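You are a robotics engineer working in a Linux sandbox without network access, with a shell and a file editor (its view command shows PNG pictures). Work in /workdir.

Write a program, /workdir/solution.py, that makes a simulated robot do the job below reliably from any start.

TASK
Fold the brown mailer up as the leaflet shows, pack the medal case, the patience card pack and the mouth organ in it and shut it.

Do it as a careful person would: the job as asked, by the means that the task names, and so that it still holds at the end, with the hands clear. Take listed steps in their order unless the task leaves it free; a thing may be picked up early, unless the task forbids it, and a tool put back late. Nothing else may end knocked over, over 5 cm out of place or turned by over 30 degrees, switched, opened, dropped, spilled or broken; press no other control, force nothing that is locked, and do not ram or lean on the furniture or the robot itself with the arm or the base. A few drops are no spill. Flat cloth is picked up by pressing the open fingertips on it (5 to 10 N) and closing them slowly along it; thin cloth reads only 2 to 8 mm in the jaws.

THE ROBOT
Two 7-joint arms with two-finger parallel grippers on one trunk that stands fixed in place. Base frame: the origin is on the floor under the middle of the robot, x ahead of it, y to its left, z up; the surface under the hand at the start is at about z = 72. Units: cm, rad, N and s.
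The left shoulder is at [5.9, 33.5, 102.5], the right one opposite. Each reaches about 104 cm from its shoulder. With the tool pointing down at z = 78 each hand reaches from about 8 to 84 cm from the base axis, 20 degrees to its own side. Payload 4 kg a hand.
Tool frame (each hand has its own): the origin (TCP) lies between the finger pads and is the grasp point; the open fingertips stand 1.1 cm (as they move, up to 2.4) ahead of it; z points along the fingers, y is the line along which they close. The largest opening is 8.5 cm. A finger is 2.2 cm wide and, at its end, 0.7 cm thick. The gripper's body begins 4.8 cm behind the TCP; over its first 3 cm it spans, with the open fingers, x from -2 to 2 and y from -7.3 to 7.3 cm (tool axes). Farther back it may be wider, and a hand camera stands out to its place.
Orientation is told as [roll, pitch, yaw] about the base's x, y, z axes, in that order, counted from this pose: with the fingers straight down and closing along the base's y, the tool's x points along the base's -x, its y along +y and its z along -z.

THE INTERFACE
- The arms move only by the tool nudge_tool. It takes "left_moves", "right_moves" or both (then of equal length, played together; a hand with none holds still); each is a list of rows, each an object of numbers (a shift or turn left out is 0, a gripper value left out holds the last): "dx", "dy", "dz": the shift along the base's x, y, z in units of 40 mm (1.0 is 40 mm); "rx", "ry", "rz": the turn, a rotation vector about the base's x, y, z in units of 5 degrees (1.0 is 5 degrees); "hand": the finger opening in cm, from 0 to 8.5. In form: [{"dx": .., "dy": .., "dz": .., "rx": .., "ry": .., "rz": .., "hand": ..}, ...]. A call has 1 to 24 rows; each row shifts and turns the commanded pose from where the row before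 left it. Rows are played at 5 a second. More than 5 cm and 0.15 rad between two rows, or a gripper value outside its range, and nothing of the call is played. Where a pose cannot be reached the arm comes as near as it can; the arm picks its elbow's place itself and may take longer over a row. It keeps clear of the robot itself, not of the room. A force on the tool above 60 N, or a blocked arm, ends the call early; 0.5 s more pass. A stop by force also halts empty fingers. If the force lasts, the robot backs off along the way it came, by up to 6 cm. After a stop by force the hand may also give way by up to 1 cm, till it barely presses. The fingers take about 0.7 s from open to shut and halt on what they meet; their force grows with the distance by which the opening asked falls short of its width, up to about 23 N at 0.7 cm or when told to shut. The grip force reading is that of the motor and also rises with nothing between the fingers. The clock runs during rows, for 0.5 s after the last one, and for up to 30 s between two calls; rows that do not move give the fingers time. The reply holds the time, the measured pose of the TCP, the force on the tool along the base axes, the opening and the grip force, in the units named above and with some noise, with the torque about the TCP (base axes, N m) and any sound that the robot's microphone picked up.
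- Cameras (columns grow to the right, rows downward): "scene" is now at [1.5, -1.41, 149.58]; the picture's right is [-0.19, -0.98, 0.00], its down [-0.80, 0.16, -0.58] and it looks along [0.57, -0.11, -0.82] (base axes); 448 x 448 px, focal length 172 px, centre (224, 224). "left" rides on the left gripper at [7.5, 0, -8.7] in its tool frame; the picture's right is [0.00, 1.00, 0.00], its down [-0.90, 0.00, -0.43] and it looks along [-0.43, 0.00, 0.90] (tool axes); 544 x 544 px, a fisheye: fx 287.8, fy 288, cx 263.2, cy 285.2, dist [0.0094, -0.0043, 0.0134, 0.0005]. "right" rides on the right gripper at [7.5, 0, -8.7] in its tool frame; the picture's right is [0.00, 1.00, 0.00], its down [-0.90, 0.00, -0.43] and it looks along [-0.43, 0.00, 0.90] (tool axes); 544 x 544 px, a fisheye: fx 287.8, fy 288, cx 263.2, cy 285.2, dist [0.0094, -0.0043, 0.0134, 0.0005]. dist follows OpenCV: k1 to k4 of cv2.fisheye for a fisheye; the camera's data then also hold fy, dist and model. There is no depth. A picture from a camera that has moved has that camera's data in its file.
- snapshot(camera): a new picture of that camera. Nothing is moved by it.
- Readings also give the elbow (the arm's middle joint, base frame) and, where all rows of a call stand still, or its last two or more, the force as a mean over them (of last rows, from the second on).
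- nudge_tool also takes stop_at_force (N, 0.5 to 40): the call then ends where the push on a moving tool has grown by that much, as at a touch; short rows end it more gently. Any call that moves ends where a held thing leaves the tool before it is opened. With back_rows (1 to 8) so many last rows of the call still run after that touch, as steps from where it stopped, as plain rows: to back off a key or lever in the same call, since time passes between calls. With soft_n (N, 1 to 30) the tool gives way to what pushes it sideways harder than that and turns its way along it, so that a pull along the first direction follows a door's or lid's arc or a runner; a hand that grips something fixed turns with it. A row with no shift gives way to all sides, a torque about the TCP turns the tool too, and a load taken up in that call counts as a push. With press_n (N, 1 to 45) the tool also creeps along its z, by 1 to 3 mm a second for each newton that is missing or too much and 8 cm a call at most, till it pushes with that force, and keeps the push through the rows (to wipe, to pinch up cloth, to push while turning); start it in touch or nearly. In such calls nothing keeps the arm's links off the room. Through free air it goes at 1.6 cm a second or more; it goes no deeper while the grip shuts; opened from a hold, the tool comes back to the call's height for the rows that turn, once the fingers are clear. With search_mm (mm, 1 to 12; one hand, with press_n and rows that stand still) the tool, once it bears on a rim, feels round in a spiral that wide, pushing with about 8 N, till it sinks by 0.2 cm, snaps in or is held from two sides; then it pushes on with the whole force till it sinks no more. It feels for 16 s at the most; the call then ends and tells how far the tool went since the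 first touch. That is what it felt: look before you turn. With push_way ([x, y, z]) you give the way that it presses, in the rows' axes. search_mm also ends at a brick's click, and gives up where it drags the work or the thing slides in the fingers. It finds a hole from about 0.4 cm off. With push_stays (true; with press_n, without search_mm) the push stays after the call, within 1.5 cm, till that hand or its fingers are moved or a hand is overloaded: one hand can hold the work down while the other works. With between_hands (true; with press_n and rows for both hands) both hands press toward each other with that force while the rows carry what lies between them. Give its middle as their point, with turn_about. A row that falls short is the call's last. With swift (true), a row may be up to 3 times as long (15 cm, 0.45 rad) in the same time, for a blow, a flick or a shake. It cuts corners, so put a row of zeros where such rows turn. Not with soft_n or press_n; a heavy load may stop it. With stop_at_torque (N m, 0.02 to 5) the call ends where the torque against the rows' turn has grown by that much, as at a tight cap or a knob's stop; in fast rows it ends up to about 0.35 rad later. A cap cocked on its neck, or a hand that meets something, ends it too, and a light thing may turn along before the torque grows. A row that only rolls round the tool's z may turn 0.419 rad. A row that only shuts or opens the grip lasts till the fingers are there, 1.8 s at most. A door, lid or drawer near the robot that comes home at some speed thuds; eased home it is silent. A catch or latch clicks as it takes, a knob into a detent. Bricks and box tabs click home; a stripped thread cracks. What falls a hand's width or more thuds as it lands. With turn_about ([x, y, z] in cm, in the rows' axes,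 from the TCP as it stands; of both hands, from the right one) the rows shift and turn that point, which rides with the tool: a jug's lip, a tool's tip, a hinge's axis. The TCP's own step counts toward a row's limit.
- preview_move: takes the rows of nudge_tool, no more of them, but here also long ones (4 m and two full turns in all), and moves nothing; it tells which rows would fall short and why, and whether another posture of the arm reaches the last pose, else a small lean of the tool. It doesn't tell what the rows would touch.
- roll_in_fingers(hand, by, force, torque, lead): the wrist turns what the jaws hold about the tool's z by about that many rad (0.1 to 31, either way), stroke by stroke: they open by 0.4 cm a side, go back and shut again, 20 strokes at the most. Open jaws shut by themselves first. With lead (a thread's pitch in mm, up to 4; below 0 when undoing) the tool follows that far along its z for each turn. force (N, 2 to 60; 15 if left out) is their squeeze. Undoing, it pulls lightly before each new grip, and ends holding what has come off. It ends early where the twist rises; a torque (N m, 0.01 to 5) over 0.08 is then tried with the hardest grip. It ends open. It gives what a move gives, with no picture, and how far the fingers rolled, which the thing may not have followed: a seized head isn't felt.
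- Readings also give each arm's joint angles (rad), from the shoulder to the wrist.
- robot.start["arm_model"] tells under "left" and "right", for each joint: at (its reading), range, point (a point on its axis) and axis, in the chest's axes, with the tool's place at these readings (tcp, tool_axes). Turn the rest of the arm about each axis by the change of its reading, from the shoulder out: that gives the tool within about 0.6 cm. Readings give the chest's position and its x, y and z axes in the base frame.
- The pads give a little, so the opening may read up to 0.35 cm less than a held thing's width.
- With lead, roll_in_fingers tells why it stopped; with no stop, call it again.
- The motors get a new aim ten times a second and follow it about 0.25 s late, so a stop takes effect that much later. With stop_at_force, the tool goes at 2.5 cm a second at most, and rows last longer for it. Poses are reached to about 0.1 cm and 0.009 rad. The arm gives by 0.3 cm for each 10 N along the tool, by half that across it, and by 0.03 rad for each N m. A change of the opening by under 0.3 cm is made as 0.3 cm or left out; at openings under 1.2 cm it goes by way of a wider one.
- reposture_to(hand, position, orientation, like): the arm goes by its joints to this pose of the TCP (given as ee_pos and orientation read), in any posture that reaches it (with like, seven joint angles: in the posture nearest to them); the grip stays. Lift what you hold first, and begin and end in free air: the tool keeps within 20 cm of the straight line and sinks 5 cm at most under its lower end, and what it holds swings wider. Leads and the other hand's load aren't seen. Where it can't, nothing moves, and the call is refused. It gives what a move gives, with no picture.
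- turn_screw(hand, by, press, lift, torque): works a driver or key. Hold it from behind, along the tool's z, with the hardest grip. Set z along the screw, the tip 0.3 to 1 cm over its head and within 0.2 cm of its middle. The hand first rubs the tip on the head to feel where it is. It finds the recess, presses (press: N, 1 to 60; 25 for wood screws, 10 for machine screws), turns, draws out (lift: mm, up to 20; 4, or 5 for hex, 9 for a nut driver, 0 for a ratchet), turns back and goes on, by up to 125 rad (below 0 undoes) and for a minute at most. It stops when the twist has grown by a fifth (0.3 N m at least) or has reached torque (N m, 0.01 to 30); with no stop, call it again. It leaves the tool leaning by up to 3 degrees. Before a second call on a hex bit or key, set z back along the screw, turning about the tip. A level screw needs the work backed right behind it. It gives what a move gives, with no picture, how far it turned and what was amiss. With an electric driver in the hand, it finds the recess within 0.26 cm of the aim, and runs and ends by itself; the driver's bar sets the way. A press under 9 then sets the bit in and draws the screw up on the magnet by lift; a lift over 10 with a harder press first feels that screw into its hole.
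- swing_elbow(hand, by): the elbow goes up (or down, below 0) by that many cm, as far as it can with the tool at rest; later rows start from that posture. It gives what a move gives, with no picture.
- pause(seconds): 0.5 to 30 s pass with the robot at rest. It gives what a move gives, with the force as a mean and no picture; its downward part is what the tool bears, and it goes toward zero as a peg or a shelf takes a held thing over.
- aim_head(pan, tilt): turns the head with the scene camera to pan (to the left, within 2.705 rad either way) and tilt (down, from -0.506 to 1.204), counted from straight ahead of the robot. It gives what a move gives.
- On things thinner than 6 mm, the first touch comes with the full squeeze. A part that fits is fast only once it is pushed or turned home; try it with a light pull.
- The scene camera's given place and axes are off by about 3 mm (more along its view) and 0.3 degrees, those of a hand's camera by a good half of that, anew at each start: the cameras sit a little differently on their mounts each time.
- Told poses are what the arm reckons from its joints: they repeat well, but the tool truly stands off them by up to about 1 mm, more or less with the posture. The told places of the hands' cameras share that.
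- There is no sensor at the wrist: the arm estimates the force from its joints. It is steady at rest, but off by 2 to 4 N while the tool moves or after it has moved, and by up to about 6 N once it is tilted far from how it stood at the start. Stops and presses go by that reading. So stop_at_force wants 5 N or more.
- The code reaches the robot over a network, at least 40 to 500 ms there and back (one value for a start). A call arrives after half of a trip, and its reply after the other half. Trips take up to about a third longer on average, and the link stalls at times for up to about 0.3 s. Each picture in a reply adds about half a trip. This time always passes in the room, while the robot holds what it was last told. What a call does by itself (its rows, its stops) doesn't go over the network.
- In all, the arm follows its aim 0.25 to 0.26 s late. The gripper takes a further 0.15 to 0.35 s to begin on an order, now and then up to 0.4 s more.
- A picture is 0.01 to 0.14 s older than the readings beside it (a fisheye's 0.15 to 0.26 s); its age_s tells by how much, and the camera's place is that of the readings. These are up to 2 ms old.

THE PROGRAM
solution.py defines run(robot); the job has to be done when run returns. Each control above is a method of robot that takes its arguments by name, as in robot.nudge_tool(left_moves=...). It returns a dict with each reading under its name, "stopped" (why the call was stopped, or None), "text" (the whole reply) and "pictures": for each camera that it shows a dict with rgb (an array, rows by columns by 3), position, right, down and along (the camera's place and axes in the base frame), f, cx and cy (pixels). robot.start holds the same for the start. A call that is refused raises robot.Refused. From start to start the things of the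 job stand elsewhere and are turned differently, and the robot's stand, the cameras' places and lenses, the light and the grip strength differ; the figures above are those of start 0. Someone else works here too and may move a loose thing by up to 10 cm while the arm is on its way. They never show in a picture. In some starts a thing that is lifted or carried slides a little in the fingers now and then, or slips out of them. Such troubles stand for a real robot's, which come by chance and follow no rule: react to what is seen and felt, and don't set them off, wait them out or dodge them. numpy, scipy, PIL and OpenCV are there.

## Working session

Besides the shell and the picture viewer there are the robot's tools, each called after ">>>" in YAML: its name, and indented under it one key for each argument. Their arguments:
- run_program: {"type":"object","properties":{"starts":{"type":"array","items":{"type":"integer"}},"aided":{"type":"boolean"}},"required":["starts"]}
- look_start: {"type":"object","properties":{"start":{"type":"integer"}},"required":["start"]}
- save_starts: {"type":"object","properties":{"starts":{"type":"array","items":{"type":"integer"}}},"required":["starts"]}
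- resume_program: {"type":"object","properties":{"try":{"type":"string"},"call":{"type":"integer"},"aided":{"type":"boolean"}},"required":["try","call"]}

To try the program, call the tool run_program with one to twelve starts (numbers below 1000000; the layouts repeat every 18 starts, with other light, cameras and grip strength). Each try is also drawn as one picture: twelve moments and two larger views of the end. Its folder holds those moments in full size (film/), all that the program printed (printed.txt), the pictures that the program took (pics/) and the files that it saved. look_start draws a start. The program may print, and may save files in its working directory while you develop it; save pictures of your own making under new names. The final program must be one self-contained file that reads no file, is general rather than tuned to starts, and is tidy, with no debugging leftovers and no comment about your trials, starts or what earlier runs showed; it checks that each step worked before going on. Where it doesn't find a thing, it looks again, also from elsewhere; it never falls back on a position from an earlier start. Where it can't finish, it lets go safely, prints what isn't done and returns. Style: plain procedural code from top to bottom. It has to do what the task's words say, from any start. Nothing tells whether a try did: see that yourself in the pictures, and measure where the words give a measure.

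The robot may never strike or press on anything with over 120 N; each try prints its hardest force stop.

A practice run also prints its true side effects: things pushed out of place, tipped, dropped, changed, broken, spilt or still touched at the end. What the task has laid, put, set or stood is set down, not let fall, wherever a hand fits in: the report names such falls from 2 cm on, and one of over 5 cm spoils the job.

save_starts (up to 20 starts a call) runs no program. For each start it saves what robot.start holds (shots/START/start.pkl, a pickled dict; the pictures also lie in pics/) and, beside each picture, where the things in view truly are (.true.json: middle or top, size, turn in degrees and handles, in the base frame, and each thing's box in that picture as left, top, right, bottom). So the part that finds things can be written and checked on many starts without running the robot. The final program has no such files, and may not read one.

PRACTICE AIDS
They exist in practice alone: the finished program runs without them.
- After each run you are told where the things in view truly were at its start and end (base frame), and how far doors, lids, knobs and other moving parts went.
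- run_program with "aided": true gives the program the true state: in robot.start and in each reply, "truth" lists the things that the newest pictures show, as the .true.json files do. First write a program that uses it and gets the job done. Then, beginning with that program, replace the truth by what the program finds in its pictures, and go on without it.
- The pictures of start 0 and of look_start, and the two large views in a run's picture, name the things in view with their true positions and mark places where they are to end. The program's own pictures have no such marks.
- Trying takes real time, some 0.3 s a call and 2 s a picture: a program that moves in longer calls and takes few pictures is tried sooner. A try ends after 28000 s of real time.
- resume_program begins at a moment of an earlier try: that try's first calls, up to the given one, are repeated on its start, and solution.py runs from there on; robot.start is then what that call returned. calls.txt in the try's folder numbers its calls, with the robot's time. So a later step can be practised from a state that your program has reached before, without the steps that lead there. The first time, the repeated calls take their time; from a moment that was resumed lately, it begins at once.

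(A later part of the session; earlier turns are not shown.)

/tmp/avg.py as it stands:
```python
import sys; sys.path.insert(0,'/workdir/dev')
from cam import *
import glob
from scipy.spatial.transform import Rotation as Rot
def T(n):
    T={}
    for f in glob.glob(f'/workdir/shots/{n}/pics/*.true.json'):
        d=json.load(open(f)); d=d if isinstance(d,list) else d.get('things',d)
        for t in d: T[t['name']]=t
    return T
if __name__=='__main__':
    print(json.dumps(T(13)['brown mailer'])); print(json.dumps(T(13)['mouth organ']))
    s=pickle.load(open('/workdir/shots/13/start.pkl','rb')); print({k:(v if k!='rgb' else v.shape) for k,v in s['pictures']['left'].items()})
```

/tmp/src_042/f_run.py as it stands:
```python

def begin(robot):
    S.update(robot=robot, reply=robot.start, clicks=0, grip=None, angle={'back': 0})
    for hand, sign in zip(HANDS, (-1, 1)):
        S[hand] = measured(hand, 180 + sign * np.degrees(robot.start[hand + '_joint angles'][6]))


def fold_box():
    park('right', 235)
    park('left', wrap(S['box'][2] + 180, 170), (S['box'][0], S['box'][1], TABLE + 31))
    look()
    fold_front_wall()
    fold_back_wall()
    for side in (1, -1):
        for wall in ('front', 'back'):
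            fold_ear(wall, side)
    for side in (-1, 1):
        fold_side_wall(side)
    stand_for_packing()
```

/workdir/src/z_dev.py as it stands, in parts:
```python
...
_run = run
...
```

```bash
cd /workdir; cat src/c_fold.py
```

```text
# ---------------------------------------------------------------- getting the flat blank to the table's edge

CENTROID, GYRATION = 6.1, 14.5
NOTCHES = ((6.55, 15.45, range(185, 256, 10)), (24.1, 9.3, range(195, 256, 10)))
RIGHT_CORNERS = np.array([(-12.8, -14.8, 0), (-5.3, -24.7, 0), (5.3, -24.7, 0), (21.4, -15, 0), (31.2, -7, 0)])


def front_bearing(box):
    """The bearing, in the mailer's frame, from which the right hand can reach under the front wall."""
    return np.interp(box[1], [18, 32], [222, 238]) - box[2]


def misfit(box):
    """Under 1 where the front wall sticks out over the edge and both hands can get at it."""
    x, y, yaw = box
    return np.linalg.norm([(x - S['edge'] - 8.3) / 1.4, max(0, abs(y - 26) - 6) / 7,
                           max(0, yaw - 30) / 12, max(0, front_bearing(box) - 222) / 8])


def right_end(box):
    return box[1] + (RIGHT_CORNERS @ turned(Z, box[2])[1]).min()


def shove_path(notch, bearing):
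    """Where the blank slides to, cm by cm, when it is pushed steadily at the notch."""
    force = np.r_[cs(bearing), 0]
    spin = np.degrees(np.cross(notch - CENTROID * X, force)[2]) / GYRATION**2
    middle, yaw, path = world(CENTROID * X), S['box'][2], [S['box']]
    for _ in range(18):
        middle = middle + turned(Z, yaw + spin / 2) @ force
        yaw += spin
        path.append(np.r_[(middle - CENTROID * turned(Z, yaw)[:, 0])[:2], yaw])
    return path


def plan_shove():
    """The notch and the path that bring the blank nearest to its place and keep it off the things on the right."""
    limit = min(right_end(S['box']), 8)
    options = []
    for side in (1, -1):
        for x, y, bearings in NOTCHES:
            notch = np.array([x, y * side, 0])
            for bearing in bearings:
                path = shove_path(notch, bearing * side)
                swept = np.maximum.accumulate([max(0, limit - right_end(box)) for box in path])
                options += [(misfit(box) + 0.7 * swept[i] + 0.01 * abs(box[2] - path[0][2]), notch, path[:i + 1])
                            for i, box in enumerate(path) if i]
    return min(options, key=lambda option: option[0])[1:]


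def shove():
    """Push the blank once with the shut left fingertips in a notch of its outline."""
    notch, path = plan_shove()
    side = np.sign(notch[1])

    def pin(box, out, z):
        return pose('left', notch + [out, out * side, z], 35, 180 + 40 * side, 40 * side, way=-Z, box=box)

    move(left=[pin(path[0], 1.1, 8), pin(path[0], 1.1, 1.5)], left_gap=0)
    move(left=[pin(path[0], 1.1, -0.15)] + [pin(box, 0, -0.15) for box in path], step=1.2)
    S['box'] = path[-1]
    move(left=[pin(path[-1], 0.5, 0.5), pin(path[-1], 0.5, 4)])
    survey()


def bring_to_edge():
    for _ in range(8):
        if misfit(S['box']) < 1:
            return
        shove()
    raise Stuck("the blank could not be brought to the table's edge")


# ---------------------------------------------------------------- folding the box

def pushing(hand, hinge, out, up, radius, angle, width=None, **style):
    """The shut fingertips against the underside of a panel that is folded by angle, radius from its hinge.
    Where the fingers would cut the panel's free edge, width from the hinge, they lie on that edge instead."""
    along, way = swing(out, up, angle)
    q = pose(hand, hinge + radius * along - 0.15 * way, way=way, **style)
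    ahead = turned(Z, -S['box'][2]) @ axes(q)[:, 2]
    if width and ahead @ way < 0:
        q = pose(hand, hinge + width * along - 0.15 * way + (width - radius) * ahead, way=way, **style)
    return q


def fold_front_wall():
    if S['angle']['front wall'] > 60:
        return
    bring_to_edge()
    y, toward = np.clip(S['box'][2], -5, 5), front_bearing(S['box'])

    def at(angle):
        return pushing('right', np.array([-5.9, y, 0.15]), -X, Z, 5.8, angle, 7.3,
                       tilt=57, toward=toward, camera=toward - 180)

    hold = pose('left', [4.6, 0, -0.8], 12, 0, 0, 6, way=-Z)
    start = backed(at(-10), 4)
    move([shifted(hold, z=8), shifted(hold, z=2)], [shifted(start, z=9), start], 6, 0)
    move(left=[hold], step=0.7)
    move(right=[at(angle) for angle in [*range(-10, 131, 10), *range(132, 159, 2)]])
    wait(4)
    move(right=[at(140), at(120), at(100), at(75), backed(at(75), 13)])
    move(left=[raised(hold, 12), raised(front_grip(270), 27)])
    check_crease('front wall', 85, 60)


def front_grip(camera, y=0, tilt=0, box=None):
    return pose('left', [-5.9, y, 4.3], tilt, camera, camera, box=box)


def pinch(hand, what):
    move_hand(hand, gap=0)
    require(0.15 < opening(hand) < 0.8, f'the {what} is not between the fingers')


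def let_go(hand):
    S['grip'] = None
    move_hand(hand, gap=4)
    move_hand(hand, [backed(S[hand], 6.5)])


def take_front_wall(*grip):
    """Pinch the front wall with the left hand, which stands it upright and gives a handle on the mailer."""
    if S['grip'] == grip:
        return
    above = backed(front_grip(*grip), 6.5)
    if np.linalg.norm(S['left'][:2] - above[:2]) > 3:
        move(left=[raised(S['left'], 29), raised(above, 29)], left_gap=5.5)
        look()
    move(left=[backed(front_grip(*grip), 6.5), front_grip(*grip)], left_gap=5.5)
    pinch('left', 'front wall')
    S['grip'], S['angle']['front wall'] = grip, 90


def slide(grip, x, y, yaw):
    """Slide the mailer by its front wall to a place whose x counts from the table's edge. It turns the way that
    the wrist allows, and makes wide turns farther left, clear of the things on the right."""
    take_front_wall(*grip)
    start, end = S['box'], np.array([S['edge'] + x, y, yaw])
    turn = front_grip(*grip, box=end)[5] - S['left'][5]
    end[2] = start[2] + turn
    stops = [start, end]
    if abs(turn) > 60:
        stops[1:1] = [np.array([S['edge'] + 17, 33, start[2] + share * turn]) for share in (0.18, 0.75)]
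    way = [S['left']]
    for a, b in zip(stops, stops[1:]):
        for box in np.linspace(a, b, int(abs(b[2] - a[2]) / 20) + 2)[1:]:
            q = front_grip(*grip, box=box)
            way.append(np.r_[q[:5], wrap(q[5], way[-1][5])])
    move(left=way[1:], step=3)
    S['box'] = np.array([S['edge'] + x, y, yaw])
    require(opening('left') > 0.15, 'the front wall has slipped from the fingers')


def fold_back_wall():
    def at(angle):
        return pushing('left', np.array([5.9, 5.0, 0.15]), X, Z, 23.3, angle, 25.3, tilt=50, toward=0, camera=180)

    if S['angle']['back wall'] > 50:
        return
    slide((270,), 17.5, 27, 135)
    let_go('left')
    look('front wall')
    hold = pose('right', [-1, 16.4, -0.8], 48, 90, 270, 6, way=-Z)
    start = backed(at(-4), 4.5)
    move([shifted(start, z=12), start], [shifted(hold, z=11), shifted(hold, z=2)], 0, 6)
    move(right=[hold], step=0.7)
    move(left=[at(angle) for angle in np.linspace(-4, 141, 21)])
    wait(4)
    move(left=[at(angle) for angle in np.linspace(131, 70, 7)] + [backed(at(70), 5)])
    move(right=[shifted(hold, z=7), backed(shifted(hold, z=7), 7)])
    move(left=[raised(S['left'], 29), raised(front_grip(90), 29)], left_gap=5.5)
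    check_crease('back wall', 72, 50)


SIDE_PLACE = {1: (14, 28, 135), -1: (14.5, 28, 312)}


def fold_ear(wall, side):
    slide((90,), *((17.5, 27, 135) if side > 0 else SIDE_PLACE[side]))
    end = 1 if wall == 'back' else -1
    up, inward = swing(end * X, Z, S['angle'][wall + ' wall'])
    hinge = np.array([5.9 * end, 9.48 * side, 0.15]) + 3.3 * up

    def at(angle):
        skew = side * np.interp(angle, [0, 90], [0, 13]) * (end > 0)
        return pushing('right', hinge, side * Y, inward, 3.9, angle, 5.3,
                       tilt=55, toward=90 * side + skew, camera=180 + skew)

    first = -24 if end > 0 else -42
    move(right=[backed(at(first), 5.5), at(first)], right_gap=0)
    move(right=[at(angle) for angle in np.linspace(first, 150, 13)[1:]])
    wait(4)
    move(right=[at(120), at(90), backed(at(80), 7)] + [backed(at(80), 16)] * (end > 0 and side > 0))
    check_crease(sided(wall + ' ear', side), 85, 62, 'back wall')


def take_flap():
    """Stand the back wall upright by holding the tuck flap with the left hand."""
    def at(angle, radius, tilt):
        return pose('left', np.array([5.9, 3, 0.15]) + radius * swing(X, Z, angle)[0], tilt, 90, 90)

    let_go('left')
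    start = at(S['angle']['back wall'], 21.5, 0)
    move(left=[raised(S['left'], 29), shifted(start, z=5.5), start], left_gap=8.5)
    move(left=[at((S['angle']['back wall'] + 90) / 2, 22.3, 6), at(90, 22.3, 12)], left_gap=4)
    pinch('left', 'flap')
    S['grip'], S['angle']['back wall'] = 'flap', 88


def roll_side_wall(side):
    """Raise the outer wall and roll the inner one over the ears with one finger of the open right hand."""
    out, gap = side * Y, 6.0

    def finger(tip, tilt, way):
        q = pose('right', tip, tilt, 90 * side, 180, gap)
        inner = swing(-out, Z, tilt)[0]
        return shifted(q, *(-inner * (gap / 2 + 0.35 + 0.35 * np.clip(12 * inner @ way, -1, 1))))

    def lifting(angle, tilt=55):
        along, way = swing(out, Z, angle)
        return finger(9.82 * out + 0.15 * Z + np.interp(angle, [0, 30], [13.8, 12.6]) * along - 0.15 * way, tilt, way)

    def rolling(angle):
        along, way = swing(Z, -out, angle)
        y, radius, tilt = (np.interp(angle, [0, 90, 160], values)
                           for values in ((9.8, 9.2, 9.2), (5.3, 4.8, 4.8), (55, 25, 0)))
        return finger(y * out + 7.45 * Z + radius * along - 0.15 * way, tilt, way)

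    move(right=[shifted(lifting(-8, 42), 0, 2.5 * side, 9), shifted(lifting(-8, 52), y=2.5 * side), lifting(-8)],
         right_gap=gap)
    move(right=[lifting(angle) for angle in range(0, 91, 10)])
    move(right=[rolling(angle) for angle in [*range(15, 151, 15), 160]], step=1.5)
    move(right=[pose('right', 9.2 * out + 0.75 * Z, gap=2.0)], right_gap=5, step=1.5)


def lock_side_wall(side):
    """Squeeze the double wall together and press on its top, so that its tabs click into their slots."""
    def at(z):
        return pose('right', [0, 9.45 * side, z], gap=1.0)

    move(right_gap=0)
    move(right=[at(0)], step=0.3)
    thickness = opening('right')
    move(right_gap=3)
    move(right=[at(9.5)])
    move(right_gap=0)
    move(right=[at(z) for z in (8.3, 7.9, 7.5, 7.1, 6.7, 6.7, 10)])
    move(right=[pose('right', [-1, 11 * side, 19], 15, 90 * side)])
    require(thickness < 1.3 and S['clicks'] > 0, 'a side wall has not clicked home')


def leave_mailer(hand, spin, height=20):
    """Take the hand from the mailer to its own side."""
    aside = np.array([40, 48 if hand == 'left' else -18, TABLE + max(height, 26), 0, 0, S[hand][5]])
    move_hand(hand, [raised(S[hand], height), aside])
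    park(hand, spin, (*aside[:2], TABLE + 26))


def fold_side_wall(side):
    slide((270, -3, 10) if side > 0 else (90,), *SIDE_PLACE[side])
    if side < 0:
        take_flap()
    look()
    if S['angle'][sided('inner wall', side)] < 75:
        S['clicks'] = 0
        roll_side_wall(side)
    lock_side_wall(side)
    for panel, angle in (('front ear', 90), ('back ear', 90), ('outer wall', 90), ('wall top', 81), ('inner wall', 99)):
        S['angle'][sided(panel, side)] = angle
    check_crease(sided('outer wall', side), 90, 78)
    leave_mailer('right', 135 if side < 0 else 180)
    if side < 0:
        let_go('left')


def stand_for_packing():
    """Stand the mailer near the table's edge with its front to the robot, unless it stands so already."""
    if distance(S['box'], (S['edge'] + 9, 20, 0)) > 2.5:
        slide((270, -3, 10), 9, 20, 0)
        let_go('left')
        move(left=[raised(S['left'], 24)])
        look()
        leave_mailer('left', 180)
```

```bash
cd /workdir; cat src/d_pack.py src/e_shut.py
```

```text
# ---------------------------------------------------------------- packing

LEAN, ROLL = 24, 4.2


def gripping(name, foot, yaw, roll):
    """The right hand on a thing whose underside has its middle at foot, leaning along the thing and rolled with it."""
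    _, width, height = THINGS[name]['size']
    thing = turned(Z, yaw) @ turned(X, roll)
    tool = thing @ turned(Y, -LEAN) @ turned(Z, 180) @ FINGERS_DOWN
    tip = foot + width / 2 * abs(cs(roll)[1]) * Z + thing @ [0.2, 0, height - 1.05]
    return as_pose(tip - tip_length(width) * tool[:, 2], tool, MID_SPIN['right'])


def plan_grasp(name, foot, yaw):
    most = np.degrees(np.arcsin(0.7 / THINGS[name]['size'][1]))
    options = [(gripping(name, foot, yaw + flip, roll), roll)
               for flip in (0, 180) for roll in np.linspace(-most, most, 5)]
    return min(options, key=lambda o: 20 * max(0, wrist_reach('right', o[0]) - 69) + 3 * abs(o[1])
               + abs(o[0][5] - 200) / 20)[0]


def holds(name):
    return abs(opening('right') - THINGS[name]['size'][1] + 0.1) < 0.45


def in_mailer(points):
    return (points - world(0 * Z)) @ turned(Z, S['box'][2])


def find_thing(name):
    """Search the table for a thing from several places, and look at it again from close by."""
    for x, y in ((20, -19), (32, -8), (12, -36), (14, -4)):
        view = np.array([S['edge'] + x, y, TABLE + 28, 0, 0, 180])
        move(right=[raised(S['right'], 14), view], right_gap=8.5)
        found = see_thing(name, view[:3] + 5 * X, 36)
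        if found and (np.abs(in_mailer(found[0])[:2]) < (6, 10)).all():
            return None
        if found:
            move(right=[raised(plan_grasp(name, *found), 11)])
            found = see_thing(name, np.r_[found[0][:2], found[1]], 13)
        if found:
            return found


def pick(name, foot, yaw):
    grasp = plan_grasp(name, foot, yaw)
    move(right=[shifted(grasp, z=3)], right_gap=THINGS[name]['size'][1] + 2.4)
    require(move(right=[grasp], step=1.5, stop_at_force=12), f'the fingers do not get round the {name}')
    move(right_gap=0)
    require(holds(name), f'the {name} is not between the fingers')
    S['held'] = name, grasp


def carry(way, **options):
    """Carry the held thing. False where it is lost on the way."""
    move(right=way, carrying=True, **options)
    if not holds(S['held'][0]):
        S['held'] = None
    return bool(S['held'])


def release():
    move(right_gap=THINGS[S['held'][0]]['size'][1] + 0.5)
    S['held'] = None


def over_slot(name, height):
    """The right hand with a thing this high over its place in the mailer, rolled so as to clear the side wall."""
    y = THINGS[name]['y']
    foot = world([0.2, y - height * np.tan(np.radians(ROLL * y)), 0.35 + height])
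    return gripping(name, foot, S['box'][2], ROLL * y)


def beside_mailer(name):
    return shifted(over_slot(name, 9), -2, -20 - THINGS[name]['y'])


def slid_in_fingers(name):
    """How far the held thing has slid along its length, beyond what the camera may mistake."""
    y, width = THINGS[name]['y'], THINGS[name]['size'][1]
    place = np.r_[world([0.2, y - 9 * np.tan(np.radians(ROLL * y)), 0])[:2], S['box'][2]]
    heights = 9.35 + width / 2 * abs(cs(ROLL * y)[1]) + np.array([0.3, -0.1, -0.5, -0.9])
    match, seen, _ = fit_thing(S['pictures']['right'], name, place, heights, ROLL * y, reach=2.9, turn=3)
    slid = (seen - place)[:2] @ cs(place[2])
    require(match > 0.15 and abs(slid) < 1.6, f'the {name} has shifted in the fingers')
    return slid - np.clip(slid, -0.2, 0.2)


def put_in(name):
    beside = beside_mailer(name)
    require(carry([shifted(S['right'], z=3), shifted(beside, z=-5), beside]), f'the {name} has slipped from the fingers')
    look(weight=0)
    if not carry([over_slot(name, 9)]):
        return
    look()
    if not carry([over_slot(name, 9)]):
        return
    slid = slid_in_fingers(name)
    entry, floor = (shifted(over_slot(name, height), -slid) for height in (9, 0))
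    if carry([entry, floor], step=1.2, stop_at_force=12):
        require(S['right'][2] < floor[2] + 3, f'the {name} does not go in')
        release()
    move(right=[entry])


def draw_to_slot(name, place, height):
    """Draw a thing that lies askew in the mailer to its place, with the fingertips on its top."""
    def on_top(x, y, turn, z):
        tip = [x, y, height + THINGS[name]['size'][2] + z]
        return pose('right', tip, LEAN + 1.5 * abs(y), 180 + 8 * y, turn, 1.5, way=-Z)

    x, y, _ = in_mailer(np.r_[place[:2], TABLE])
    turn = np.clip(wrap(2 * (place[2] - S['box'][2])) / 2, -15, 15)
    move(right=[on_top(x, y, turn, 8), on_top(x, y, turn, 1)], right_gap=1.5)
    move(right=[on_top(x, y, turn, -0.3), on_top(0.3, np.clip(y, -4.3, 4.3), 0, -0.3)], step=0.5, stop_at_force=25)
    move(right=[shifted(S['right'], z=2), over_slot(name, 9)])


def check_inside(name):
    """See that a thing lies in the mailer and leaves room for the flap and the wings."""
    for _ in range(3):
        move(right=[over_slot(name, 9)], right_gap=THINGS[name]['size'][1] + 2)
        look()
        slot = np.r_[world([0.2, THINGS[name]['y'], 0])[:2], S['box'][2]]
        match, place, height = fit_thing(S['pictures']['right'], name, slot, [0.3])
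        if match < 0.22:
            match, place, height = fit_thing(S['pictures']['right'], name, S['box'], [0.3, 2.0], reach=8, turn=90)
        corners = in_mailer(world(rectangle(name), place))
        require(match > 0.19 and (np.abs(corners[:, :2]) < (6.5, 9.7)).all(), f'the {name} is not seen in the mailer')
        if corners[:, 0].min() > -5.4 and np.abs(corners[:, 1]).max() < 8:
            break
        draw_to_slot(name, place, height)
    move(right=[beside_mailer(name)])


def pack(name):
    stand_for_packing()
    found = find_thing(name)
    if found:
        pick(name, *found)
        put_in(name)
    else:
        move(right=[beside_mailer(name)])
    check_inside(name)

# ---------------------------------------------------------------- shutting

def on_lid(distance, y):
    """A point of the upright lid, at this distance from its hinge."""
    return np.array([5.9, y, 0.15]) + (7.3 + distance) * swing(X, Z, 89.5)[0]


def take_lid():
    def at(short):
        return backed(pose('left', on_lid(7.6, 7.4), 48, 90, 90), short)

    if S['grip'] != 'lid':
        stand_for_packing()
        move(left=[at(12)], left_gap=5)
        look()
        move(left=[at(12), at(0)])
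        pinch('left', 'lid')
        S['grip'] = 'lid'


def fold_flap():
    def at(angle):
        tilt, toward, camera = (np.interp(angle, [0, 120], values) for values in ((35, 45), (235, 205), (10, 20)))
        return pushing('right', on_lid(11.45, -3), Z, -X, 4.8, angle, 6.55, tilt=tilt, toward=toward, camera=camera)

    take_lid()
    move(right=[raised(S['right'], 30), shifted(at(-15), z=3.5), at(-15)], right_gap=0)
    move(right=[at(angle) for angle in np.linspace(-15, 122, 13)[1:]])
    wait(3)
    move(right=[at(90), at(55), backed(at(55), 4)])
    check_crease('flap', 68, 45)


def fold_wing(hand, side, most):
    skew = 10 if side > 0 else -22

    def at(angle):
        return pushing(hand, on_lid(4.6, 8.7 * side), side * Y, -X, 4.9, angle, 6.3,
                       tilt=68, toward=90 * side + skew, camera=skew)

    start = backed(at(-28), 6)
    move_hand(hand, [shifted(start, -10, 2 * side, 4), start, at(-28)], 0)
    move_hand(hand, [at(angle) for angle in np.linspace(-28, most, 15)[1:]])
    wait(4)
    move_hand(hand, [at(125), at(95), backed(at(80), 7)])
    check_crease(sided('wing', side), 96, 78)


def fold_right_wing():
    take_lid()
    fold_wing('right', -1, 170)
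    S['grip'] = None
    move(left_gap=5)
    move(left=[backed(S['left'], 12)])


def fold_left_wing():
    stand_for_packing()
    hold = pose('right', [-5.9, -3, 4.3], 15, 270, 270)
    move(right=[shifted(backed(hold, 9), -3, -4), backed(hold, 6), hold], right_gap=4)
    pinch('right', 'front wall')
    S['grip'] = 'front wall'
    fold_wing('left', 1, 168)
    S['grip'] = None
    move(right_gap=3)
    move(right=[backed(hold, 4.5), shifted(backed(hold, 4.5), -5, -5, 2)])
    leave_mailer('right', 90)


def tuck_lid():
    """With one fingertip on the lid and one on the flap, curl the flap in behind the front wall and press the lid down."""
    gap = 4.6
    hinge = np.array([5.95, 0, 7.45])

    def astride(lid, corner):
        along, down = swing(X, Z, 180 - lid)
        inward = swing(X, Z, 360 - lid - corner)[1]
        ridge = hinge + 11.45 * along - 0.15 * (down + inward) / (1 + down @ inward)
        run_lid, run_flap = 1 / np.tan(np.radians([lid, lid + corner]))
        depth = gap / (run_lid - run_flap)
        return pose('left', ridge + [depth * run_lid - gap / 2, 0, -depth], camera=90, gap=gap)

    def on_top(lid):
        along, down = swing(X, Z, 180 - lid)
        return pose('left', hinge + 7.9 * along - 0.15 * down - gap / 2 * X, camera=90, gap=gap)

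    look(weight=0.3)
    first = 90 - S['angle']['lid']
    if first > 30:
        start = shifted(astride(first, 75), 0.5)
        move(left=[raised(S['left'], 25), shifted(start, *6 * swing(X, Z, 180 - first)[0])], left_gap=gap)
        lids = np.linspace(first - 5, 26, 10)
        move(left=[start] + [astride(lid, np.interp(lid, [48, 85], [59, 74])) for lid in lids], step=1)
    else:
        move(left=[raised(S['left'], 25), shifted(on_top(22), z=6)], left_gap=gap)
    pressed = move(left=[on_top(lid) for lid in (22, 16, 10, 5, 0, -2)], step=0.7, stop_at_force=20)
    move(left=[shifted(S['left'], z=2), pose('left', [-4, 0, 26], camera=90)])
    require(pressed, 'the lid does not go down')
    wait(3)
    S['angle']['flap'] = 90
    check_crease('lid', 90, 80)
```

```bash
cd /workdir; cat src/f_run.py src/z_dev.py
```

```text
# ---------------------------------------------------------------- the job

def begin(robot):
    S.update(robot=robot, reply=robot.start, angle=dict.fromkeys(PANELS, 0), box=np.array([57.0, 22, 0]),
             edge=None, wood=None, grip=None, held=None, clicks=0)
    for hand, sign in zip(HANDS, (-1, 1)):
        S[hand] = measured(hand, 180 + sign * np.degrees(robot.start[hand + '_joint angles'][6]))


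def find_blank():
    park('right', 235, (40, -18, TABLE + 26))
    park('left', 180, (*S['box'][:2], TABLE + 32))
    survey()
    survey()


def free_hands():
    """Set down what is held, let go of the mailer, and take both hands out of the way."""
    if S['held']:
        name, grasp = S['held']
        way = [raised(S['right'], 12), beside_mailer(name)] if S['right'][1] > beside_mailer(name)[1] + 1 else []
        if carry(way + [shifted(grasp, z=4)]) and carry([shifted(grasp, z=-0.2)], step=1.2, stop_at_force=10):
            release()
    S['grip'] = None
    for hand in HANDS[::-1]:
        if 0.15 < opening(hand) < 1.5:
            move_hand(hand, gap=3)
        if S[hand][2] < TABLE + 25:
            move_hand(hand, [backed(S[hand], 7)], stop_at_force=25)
    leave_mailer('right', 180, 29)
    leave_mailer('left', 180, 29)


def attempt(step, arguments, creases):
    """Do a step. Where it fails, free the hands, look at the mailer and these creases afresh, and try again."""
    for tried in range(4):
        try:
            if tried:
                free_hands()
                survey(creases)
                leave_mailer('left', 180, 29)
            return step(*arguments)
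        except (Stuck, S['robot'].Refused) as trouble:
            print(f'Try {tried + 1} failed: {trouble}.')
    raise Stuck('four tries have failed')


def list_steps():
    """What is to be done, by which function with which arguments, and the creases that may move in it."""
    steps = [('finding the blank', find_blank, (), ()),
             ('the front wall', fold_front_wall, (), ('front wall',)),
             ('the back wall', fold_back_wall, (), ('back wall', 'front wall'))]
    for side in (1, -1):
        for wall in ('front', 'back'):
            ear = sided(wall + ' ear', side)
            steps.append((f'the {ear}', fold_ear, (wall, side), ('back wall', ear)))
    for side in (-1, 1):
        creases = 'back wall', sided('outer wall', side), sided('wall top', side), sided('inner wall', side)
        steps.append((f"the {sided('side wall', side)}", fold_side_wall, (side,), creases))
    steps += [(f'packing the {name}', pack, (name,), ()) for name in THINGS]
    return steps + [('the flap', fold_flap, (), ('flap',)),
                    ('the right wing', fold_right_wing, (), ('right wing',)),
                    ('the left wing', fold_left_wing, (), ('left wing',)),
                    ('shutting the lid', tuck_lid, (), ('lid', 'flap'))]


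def run(robot):
    begin(robot)
    steps = list_steps()
    try:
        while steps:
            attempt(*steps[0][1:])
            del steps[0]
        print('The mailer is folded, packed and shut.')
    except Stuck as trouble:
        print(f"Stopped: {trouble}. Not done: {', '.join(step[0] for step in steps)}.")
        with suppress(Stuck, robot.Refused):
            free_hands()


# ---- dev
import json, sys, traceback, time
def print(*a):
    with open('log.txt', 'a') as f: f.write(' '.join(str(x) for x in a) + '\n')
def status(tag=''):
    r = S['reply']; s = f"{tag:10s} t={r['time']:.0f}"
    for h in HANDS:
        e = measured(h, S[h][5]) - S[h]
        s += f" |{h[0]} e{np.round(e[:3], 1).tolist()} F{np.round(r[h + '_force']).astype(int).tolist()} g{r[h + '_finger_gap']:.1f}"
    print(s.replace(', ', ',').replace('-0.0', '0').replace('0.0', '0'))
TR = {}; TA = {}; PICS = []
def absorb(r):
    for t in r.get('truth', []):
        TR[t['name']] = t
        if 'now' in t: TA[t['name'].replace('brown mailer ', '').replace('tuck ', '').replace('lid wing', 'wing')] = t['now']
def true_box():
    m = TR['brown mailer']; return np.array([*m['centre'][:2], wrap(m['yaw'] + 90, S['box'][2])])
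def short(n): return ''.join(w[0] for w in n.split()).upper()
class Spy:
    def __init__(s, r): s.r = r
    def __getattr__(s, k): return getattr(s.r, k)
    def snapshot(s, camera):
        r = s.r.snapshot(camera=camera); absorb(r); PICS.append(camera); return r
def caller(depth=2):
    f = sys._getframe(depth)
    while f.f_code.co_name in ('look', 'check_crease', 'survey', 'move_hand', 'move', 'carry', 'wait', 'take_pictures', '<lambda>'): f = f.f_back
    return f.f_code.co_name
def record(tag, guess):
    with open('looks.jsonl', 'a') as f: f.write(json.dumps(dict(tag=tag, cams=PICS[:], time=S['reply']['time'], guess=list(guess), box=list(true_box()), angle=TA, belief=S['angle'], things={n: TR.get(n) for n in THINGS}, gaps=[opening(h) for h in HANDS]), default=float) + '\n')
    PICS.clear()
def off(b):
    t = true_box(); e = turned(Z, -t[2]) @ np.r_[(b - t)[:2], 0]; return f'{e[0]:.1f},{e[1]:.1f},{wrap(b[2] - t[2]):.0f}'.replace('-0.0', '0').replace('0.0', '0')
_fit_mailer = fit_mailer; MATCH = []
def fit_mailer(*a, **k):
    r = _fit_mailer(*a, **k); MATCH.append(r[0]); return r
_find_mailer = find_mailer
def find_mailer(pictures, creases, *a):
    g = S['box']; MATCH.clear(); ok = _find_mailer(pictures, creases, *a); tag = caller(); record(tag, g)
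    print(f"  [{tag}] {S['reply']['time']:.0f}s {np.round(true_box(), 1).tolist()} was {off(g)} saw {off(S['box'])} m", *[f'{m:.2f}'[1:] for m in MATCH], *[f"{short(n)}={TA.get(n, 0):.0f}>{S['angle'][n]}" for n in creases], '' if ok else 'UNSEEN')
    return ok
_fit_thing = fit_thing
def fit_thing(picture, name, *a, **k):
    m, p, z = _fit_thing(picture, name, *a, **k); t = TR.get(name); tag = sys._getframe(1).f_code.co_name
    if PICS: record(name, S['box'])
    if t and m > 0.2 or tag != '<genexpr>':
        line = f"   {tag[:5]} {name[:5]} {t['centre']} {t['yaw']} tilt {t['tilt']} m{m:.2f} off {p[0] - t['centre'][0]:.1f},{p[1] - t['centre'][1]:.1f},{wrap(2 * (p[2] - t['yaw'])) / 2:.0f} z{z:.1f}"
        if S.get('line', '')[:45] != line[:45]: print(line)
        S['line'] = line
    return m, p, z
_take_in = take_in
def take_in(r):
    _take_in(r)
    notes = [l[:130] for l in r['text'].split('\n') if not l.startswith(('time:', 'left_', 'right_', 'chest', 'head pan', 'left joints allow', 'right joints allow', 'stops so far'))]
    if notes and ('left the tool' not in notes[0] or S['held']): print('NOTE', caller(), notes)
    if max(np.linalg.norm(r[h + '_force']) for h in HANDS) > 33: status(f'BIG {caller()}')
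_require = require
def require(ok, trouble):
    if not ok: status('FAILED ' + trouble)
    _require(ok, trouble)
_run = run
def run(robot):
    absorb(robot.start)
    try: main(Spy(robot))
    except Exception: print(traceback.format_exc()[-900:])
    print('edge', S['edge'], 'cpu', round(time.process_time()))
```

```bash
cd /workdir; ./mk <<'E'
_run(robot)
E
python3 dev/dry3.py 7 | tail -5; nproc
```

```text
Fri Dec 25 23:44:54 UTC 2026
148 t=359 n=16 l:49-56  
149 t=364 n=21 l:45-55  
150 t=367 n=10 l:42-45  
151 t=369 n=5 l:43-50  
The mailer is folded, packed and shut.
2
```

>>> run_program:
  starts: [7,3,12]
  aided: true

```text
start 7: the program ran to its end; ended at 750 s after 368 calls; force stops 0; side effects: none; picture: runs/045_start7/film.png
truly, at the start (base frame, cm): brown mailer middle [57.0, 35.9, 72.1], turned -101.0 degrees; medal case middle [65.7, -0.3, 74.0], turned 3.0 degrees; brown mailer inside top [57.4, 35.9, 72.3], turned -101.0 degrees; patience card pack middle [66.5, -10.1, 74.0], turned -11.0 degrees; mouth organ middle [65.9, -19.6, 74.1], turned 5.0 degrees; brown mailer front wall middle [47.7, 37.7, 72.1], turned to 0.0 degrees (shut 90.0, open 0.0); brown mailer left front ear middle [50.0, 49.6, 72.1], turned to -0.0 degrees (shut 90.0, open 0.0); brown mailer left outer wall middle [59.5, 49.2, 72.1], turned to -0.0 degrees (shut 90.0, open 0.0); brown mailer back wall middle [66.4, 34.2, 72.1], turned to -0.0 degrees (shut 90.0, open 0.0); brown mailer left wall top middle [60.2, 53.1, 72.1], turned to 0.0 degrees (shut 90.0, open 0.0); brown mailer right front ear middle [45.5, 25.7, 72.1], turned to -0.0 degrees (shut 90.0, open 0.0); brown mailer left back ear middle [68.5, 46.2, 72.1], turned to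 0.0 degrees (shut 90.0, open 0.0); brown mailer right outer wall middle [54.6, 22.7, 72.1], turned to -0.0 degrees (shut 90.0, open 0.0); brown mailer left inner wall middle [60.9, 57.0, 72.1], turned to 0.0 degrees (shut 90.0, open 0.0); brown mailer right back ear middle [64.1, 22.3, 72.1], turned to 0.0 degrees (shut 90.0, open 0.0); brown mailer right wall top middle [53.8, 18.8, 72.1], turned to 0.0 degrees (shut 90.0, open 0.0)
truly, at the end (base frame, cm): brown mailer lid middle [47.8, 20.1, 79.3], turned to 91.1 degrees (shut 90.0, open 0.0); brown mailer left wall top middle [47.9, 29.6, 79.5], turned to 81.3 degrees (shut 90.0, open 0.0); brown mailer right wall top middle [47.5, 10.6, 79.5], turned to 81.8 degrees (shut 90.0, open 0.0); brown mailer tuck flap middle [42.1, 20.2, 75.8], turned to 88.5 degrees (shut 90.0, open 0.0); brown mailer front wall middle [41.8, 20.2, 75.8], turned to 89.8 degrees (shut 90.0, open 0.0); brown mailer left lid wing middle [48.1, 28.6, 76.6], turned to 94.0 degrees (shut 90.0, open 0.0); brown mailer back wall middle [53.6, 20.0, 75.8], turned to 90.5 degrees (shut 90.0, open 0.0); brown mailer left inner wall middle [47.9, 29.2, 76.0], turned to 98.1 degrees (shut 90.0, open 0.0); brown mailer right inner wall middle [47.6, 10.9, 76.0], turned to 97.6 degrees (shut 90.0, open 0.0); brown mailer left outer wall middle [47.9, 29.9, 75.8], turned to 89.7 degrees (shut 90.0, open 0.0); brown mailer right outer wall middle [47.5, 10.2, 75.8], turned to 89.7 degrees (shut 90.0, open 0.0); yellow job board middle [66.0, -10.1, 72.6], turned -1.0 degrees
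truly, parts that move: brown mailer front wall turns from 90 (shut) to 0 (open) degrees: 0 at the start, 0 to 147.2 on the way, 89.8 at the end; brown mailer left front ear turns from 90 (shut) to 0 (open) degrees: -0 at the start, -27.9 to 147.7 on the way, 89.5 at the end; brown mailer left outer wall turns from 90 (shut) to 0 (open) degrees: -0 at the start, -0.1 to 90 on the way, 89.7 at the end; brown mailer back wall turns from 90 (shut) to 0 (open) degrees: -0 at the start, -0 to 134.3 on the way, 90.5 at the end; brown mailer left wall top turns from 90 (shut) to 0 (open) degrees: 0 at the start, 0 to 98.4 on the way, 81.3 at the end; brown mailer right front ear turns from 90 (shut) to 0 (open) degrees: -0 at the start, -27.9 to 148 on the way, 89.5 at the end; brown mailer left back ear turns from 90 (shut) to 0 (open) degrees: 0 at the start, -0.3 to 142.8 on the way, 89.5 at the end; brown mailer right outer wall turns from 90 (shut) to 0 (open) degrees: -0 at the start, -0 to 90.2 on the way, 89.7 at the end

start 3: the program ran to its end; ended at 895 s after 378 calls; force stops 0; side effects: none; picture: runs/045_start3/film.png
truly, at the start (base frame, cm): brown mailer middle [62.5, 30.2, 72.1], turned -104.0 degrees; medal case middle [65.9, -10.9, 74.0], turned 66.0 degrees; brown mailer inside top [62.9, 30.1, 72.3], turned -104.0 degrees; patience card pack middle [75.0, -14.7, 74.0], turned 52.0 degrees; mouth organ middle [83.2, -19.6, 74.1], turned 68.0 degrees; brown mailer right front ear middle [50.5, 20.6, 72.1], turned to -0.0 degrees (shut 90.0, open 0.0); brown mailer front wall middle [53.3, 32.4, 72.1], turned to 0.0 degrees (shut 90.0, open 0.0); brown mailer right outer wall middle [59.4, 17.0, 72.1], turned to -0.0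 degrees (shut 90.0, open 0.0); brown mailer right wall top middle [58.4, 13.2, 72.1], turned to 0.0 degrees (shut 90.0, open 0.0); brown mailer right inner wall middle [57.5, 9.4, 72.1], turned to 0.0 degrees (shut 90.0, open 0.0); yellow job board middle [74.8, -15.1, 72.6], turned 62.0 degrees; brown mailer right back ear middle [68.9, 16.2, 72.1], turned to 0.0 degrees (shut 90.0, open 0.0); brown mailer left front ear middle [56.2, 44.2, 72.1], turned to -0.0 degrees (shut 90.0, open 0.0); brown mailer back wall middle [71.8, 27.9, 72.1], turned to -0.0 degrees (shut 90.0, open 0.0); brown mailer left outer wall middle [65.7, 43.3, 72.1], turned to -0.0 degrees (shut 90.0, open 0.0); brown mailer left wall top middle [66.6, 47.2, 72.1], turned to 0.0 degrees (shut 90.0, open 0.0)
truly, at the end (base frame, cm): brown mailer lid middle [47.3, 20.4, 79.3], turned to 90.8 degrees (shut 90.0, open 0.0); brown mailer left wall top middle [48.1, 29.9, 79.5], turned to 84.2 degrees (shut 90.0, open 0.0); brown mailer right wall top middle [46.3, 11.0, 79.5], turned to 79.4 degrees (shut 90.0, open 0.0); brown mailer tuck flap middle [41.6, 20.9, 75.9], turned to 88.8 degrees (shut 90.0, open 0.0); brown mailer front wall middle [41.3, 21.0, 75.8], turned to 89.9 degrees (shut 90.0, open 0.0); brown mailer back wall middle [53.0, 19.9, 75.8], turned to 90.5 degrees (shut 90.0, open 0.0); brown mailer left inner wall middle [48.0, 29.5, 75.9], turned to 95.2 degrees (shut 90.0, open 0.0); brown mailer right inner wall middle [46.4, 11.3, 76.0], turned to 99.9 degrees (shut 90.0, open 0.0); brown mailer left outer wall middle [48.1, 30.2, 75.8], turned to 89.7 degrees (shut 90.0, open 0.0); brown mailer right outer wall middle [46.3, 10.6, 75.8], turned to 89.7 degrees (shut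 90.0, open 0.0); yellow job board middle [74.8, -15.1, 72.6], turned 62.0 degrees
truly, parts that move: brown mailer right front ear turns from 90 (shut) to 0 (open) degrees: -0 at the start, -18.6 to 149 on the way, 89.5 at the end; brown mailer front wall turns from 90 (shut) to 0 (open) degrees: 0 at the start, 0 to 143.4 on the way, 89.9 at the end; brown mailer right outer wall turns from 90 (shut) to 0 (open) degrees: -0 at the start, -0 to 90 on the way, 89.7 at the end; brown mailer right wall top turns from 90 (shut) to 0 (open) degrees: 0 at the start, 0 to 89.6 on the way, 79.4 at the end; brown mailer right inner wall turns from 90 (shut) to 0 (open) degrees: 0 at the start, 0 to 108.9 on the way, 99.9 at the end; brown mailer right back ear turns from 90 (shut) to 0 (open) degrees: 0 at the start, -0.2 to 148.8 on the way, 89.5 at the end; brown mailer left front ear turns from 90 (shut) to 0 (open) degrees: -0 at the start, -18.6 to 148.8 on the way, 89.5 at the end; brown mailer back wall turns from 90 (shut) to 0 (open) degrees: -0 at the start, -0 to 134.3 on the way, 90.5 at the end

start 12: the program ran to its end; ended at 432 s after 191 calls; force stops 0; side effects: none; picture: runs/045_start12/film.png
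truly, at the start (base frame, cm): brown mailer middle [60.1, 23.2, 72.1], turned -67.0 degrees; medal case middle [62.0, -8.2, 74.0], turned -1.0 degrees; brown mailer inside top [60.4, 23.4, 72.3], turned -67.0 degrees; patience card pack middle [62.1, -18.0, 74.0], turned -15.0 degrees; mouth organ middle [60.9, -27.5, 74.1], turned 1.0 degrees; yellow job board middle [61.6, -18.0, 72.6], turned -5.0 degrees; brown mailer left front ear middle [46.6, 30.6, 72.1], turned to -0.0 degrees (shut 90.0, open 0.0); brown mailer left outer wall middle [54.7, 35.6, 72.1], turned to -0.0 degrees (shut 90.0, open 0.0); brown mailer front wall middle [51.3, 19.4, 72.1], turned to 0.0 degrees (shut 90.0, open 0.0); brown mailer left wall top middle [53.1, 39.2, 72.1], turned to 0.0 degrees (shut 90.0, open 0.0); brown mailer left inner wall middle [51.6, 42.8, 72.1], turned to 0.0 degrees (shut 90.0, open 0.0); brown mailer left back ear middle [63.9, 38.1, 72.1], turned to 0.0 degrees (shut 90.0, open 0.0); brown mailer right front ear middle [56.3, 8.3, 72.1], turned to -0.0 degrees (shut 90.0, open 0.0); brown mailer back wall middle [68.8, 27.0, 72.1], turned to -0.0 degrees (shut 90.0, open 0.0); brown mailer right inner wall middle [68.6, 3.6, 72.1], turned to 0.0 degrees (shut 90.0, open 0.0); brown mailer right wall top middle [67.0, 7.2, 72.1], turned to 0.0 degrees (shut 90.0, open 0.0)
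truly, at the end (base frame, cm): brown mailer middle [53.0, 29.7, 72.1], turned -138.0 degrees; medal case middle [62.0, -8.2, 74.0], turned -1.0 degrees; brown mailer inside top [53.3, 29.4, 72.3], turned -138.0 degrees; patience card pack middle [62.1, -18.0, 74.0], turned -15.0 degrees; mouth organ middle [60.9, -27.5, 74.1], turned 1.0 degrees; brown mailer front wall middle [48.9, 34.2, 75.8], turned to 86.1 degrees (shut 90.0, open 0.0); brown mailer left front ear middle [58.0, 38.9, 75.8], turned to 82.3 degrees (shut 90.0, open 0.0); brown mailer tuck flap middle [58.7, 23.5, 93.9], turned to 3.1 degrees (shut 90.0, open 0.0); brown mailer right front ear middle [43.5, 25.8, 75.8], turned to 86.2 degrees (shut 90.0, open 0.0); brown mailer right inner wall middle [43.5, 21.0, 80.6], turned to 33.9 degrees (shut 90.0, open 0.0); brown mailer right lid wing middle [50.1, 19.8, 85.0], turned to 88.8 degrees (shut 90.0, open 0.0); brown mailer lid middle [58.5, 23.7, 84.9], turned to 12.4 degrees (shut 90.0, open 0.0); yellow job board middle [61.6, -18.0, 72.6], turned -5.0 degrees; brown mailer left lid wing middle [67.0, 31.3, 84.9], turned to 0.0 degrees (shut 90.0, open 0.0); brown mailer left back ear middle [63.3, 33.1, 76.2], turned to 81.0 degrees (shut 90.0, open 0.0); brown mailer right wall top middle [41.8, 19.5, 77.4], turned to 52.5 degrees (shut 90.0, open 0.0)
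truly, parts that move: brown mailer left front ear turns from 90 (shut) to 0 (open) degrees: -0 at the start, -28.7 to 143.9 on the way, 82.3 at the end; brown mailer left outer wall turns from 90 (shut) to 0 (open) degrees: -0 at the start, -0.1 to 1 on the way, 0.1 at the end; brown mailer front wall turns from 90 (shut) to 0 (open) degrees: 0 at the start, 0 to 147.5 on the way, 86.1 at the end; brown mailer left wall top turns from 90 (shut) to 0 (open) degrees: 0 at the start, 0 to 0.9 on the way, 0.8 at the end; brown mailer left inner wall turns from 90 (shut) to 0 (open) degrees: 0 at the start, 0 to 0 on the way, -0 at the end; brown mailer left back ear turns from 90 (shut) to 0 (open) degrees: 0 at the start, -0.4 to 142.5 on the way, 81 at the end; brown mailer right front ear turns from 90 (shut) to 0 (open) degrees: -0 at the start, -28.7 to 149.5 on the way, 86.2 at the end; brown mailer back wall turns from 90 (shut) to 0 (open) degrees: -0 at the start, -0 to 134.4 on the way, 74.7 at the end
```

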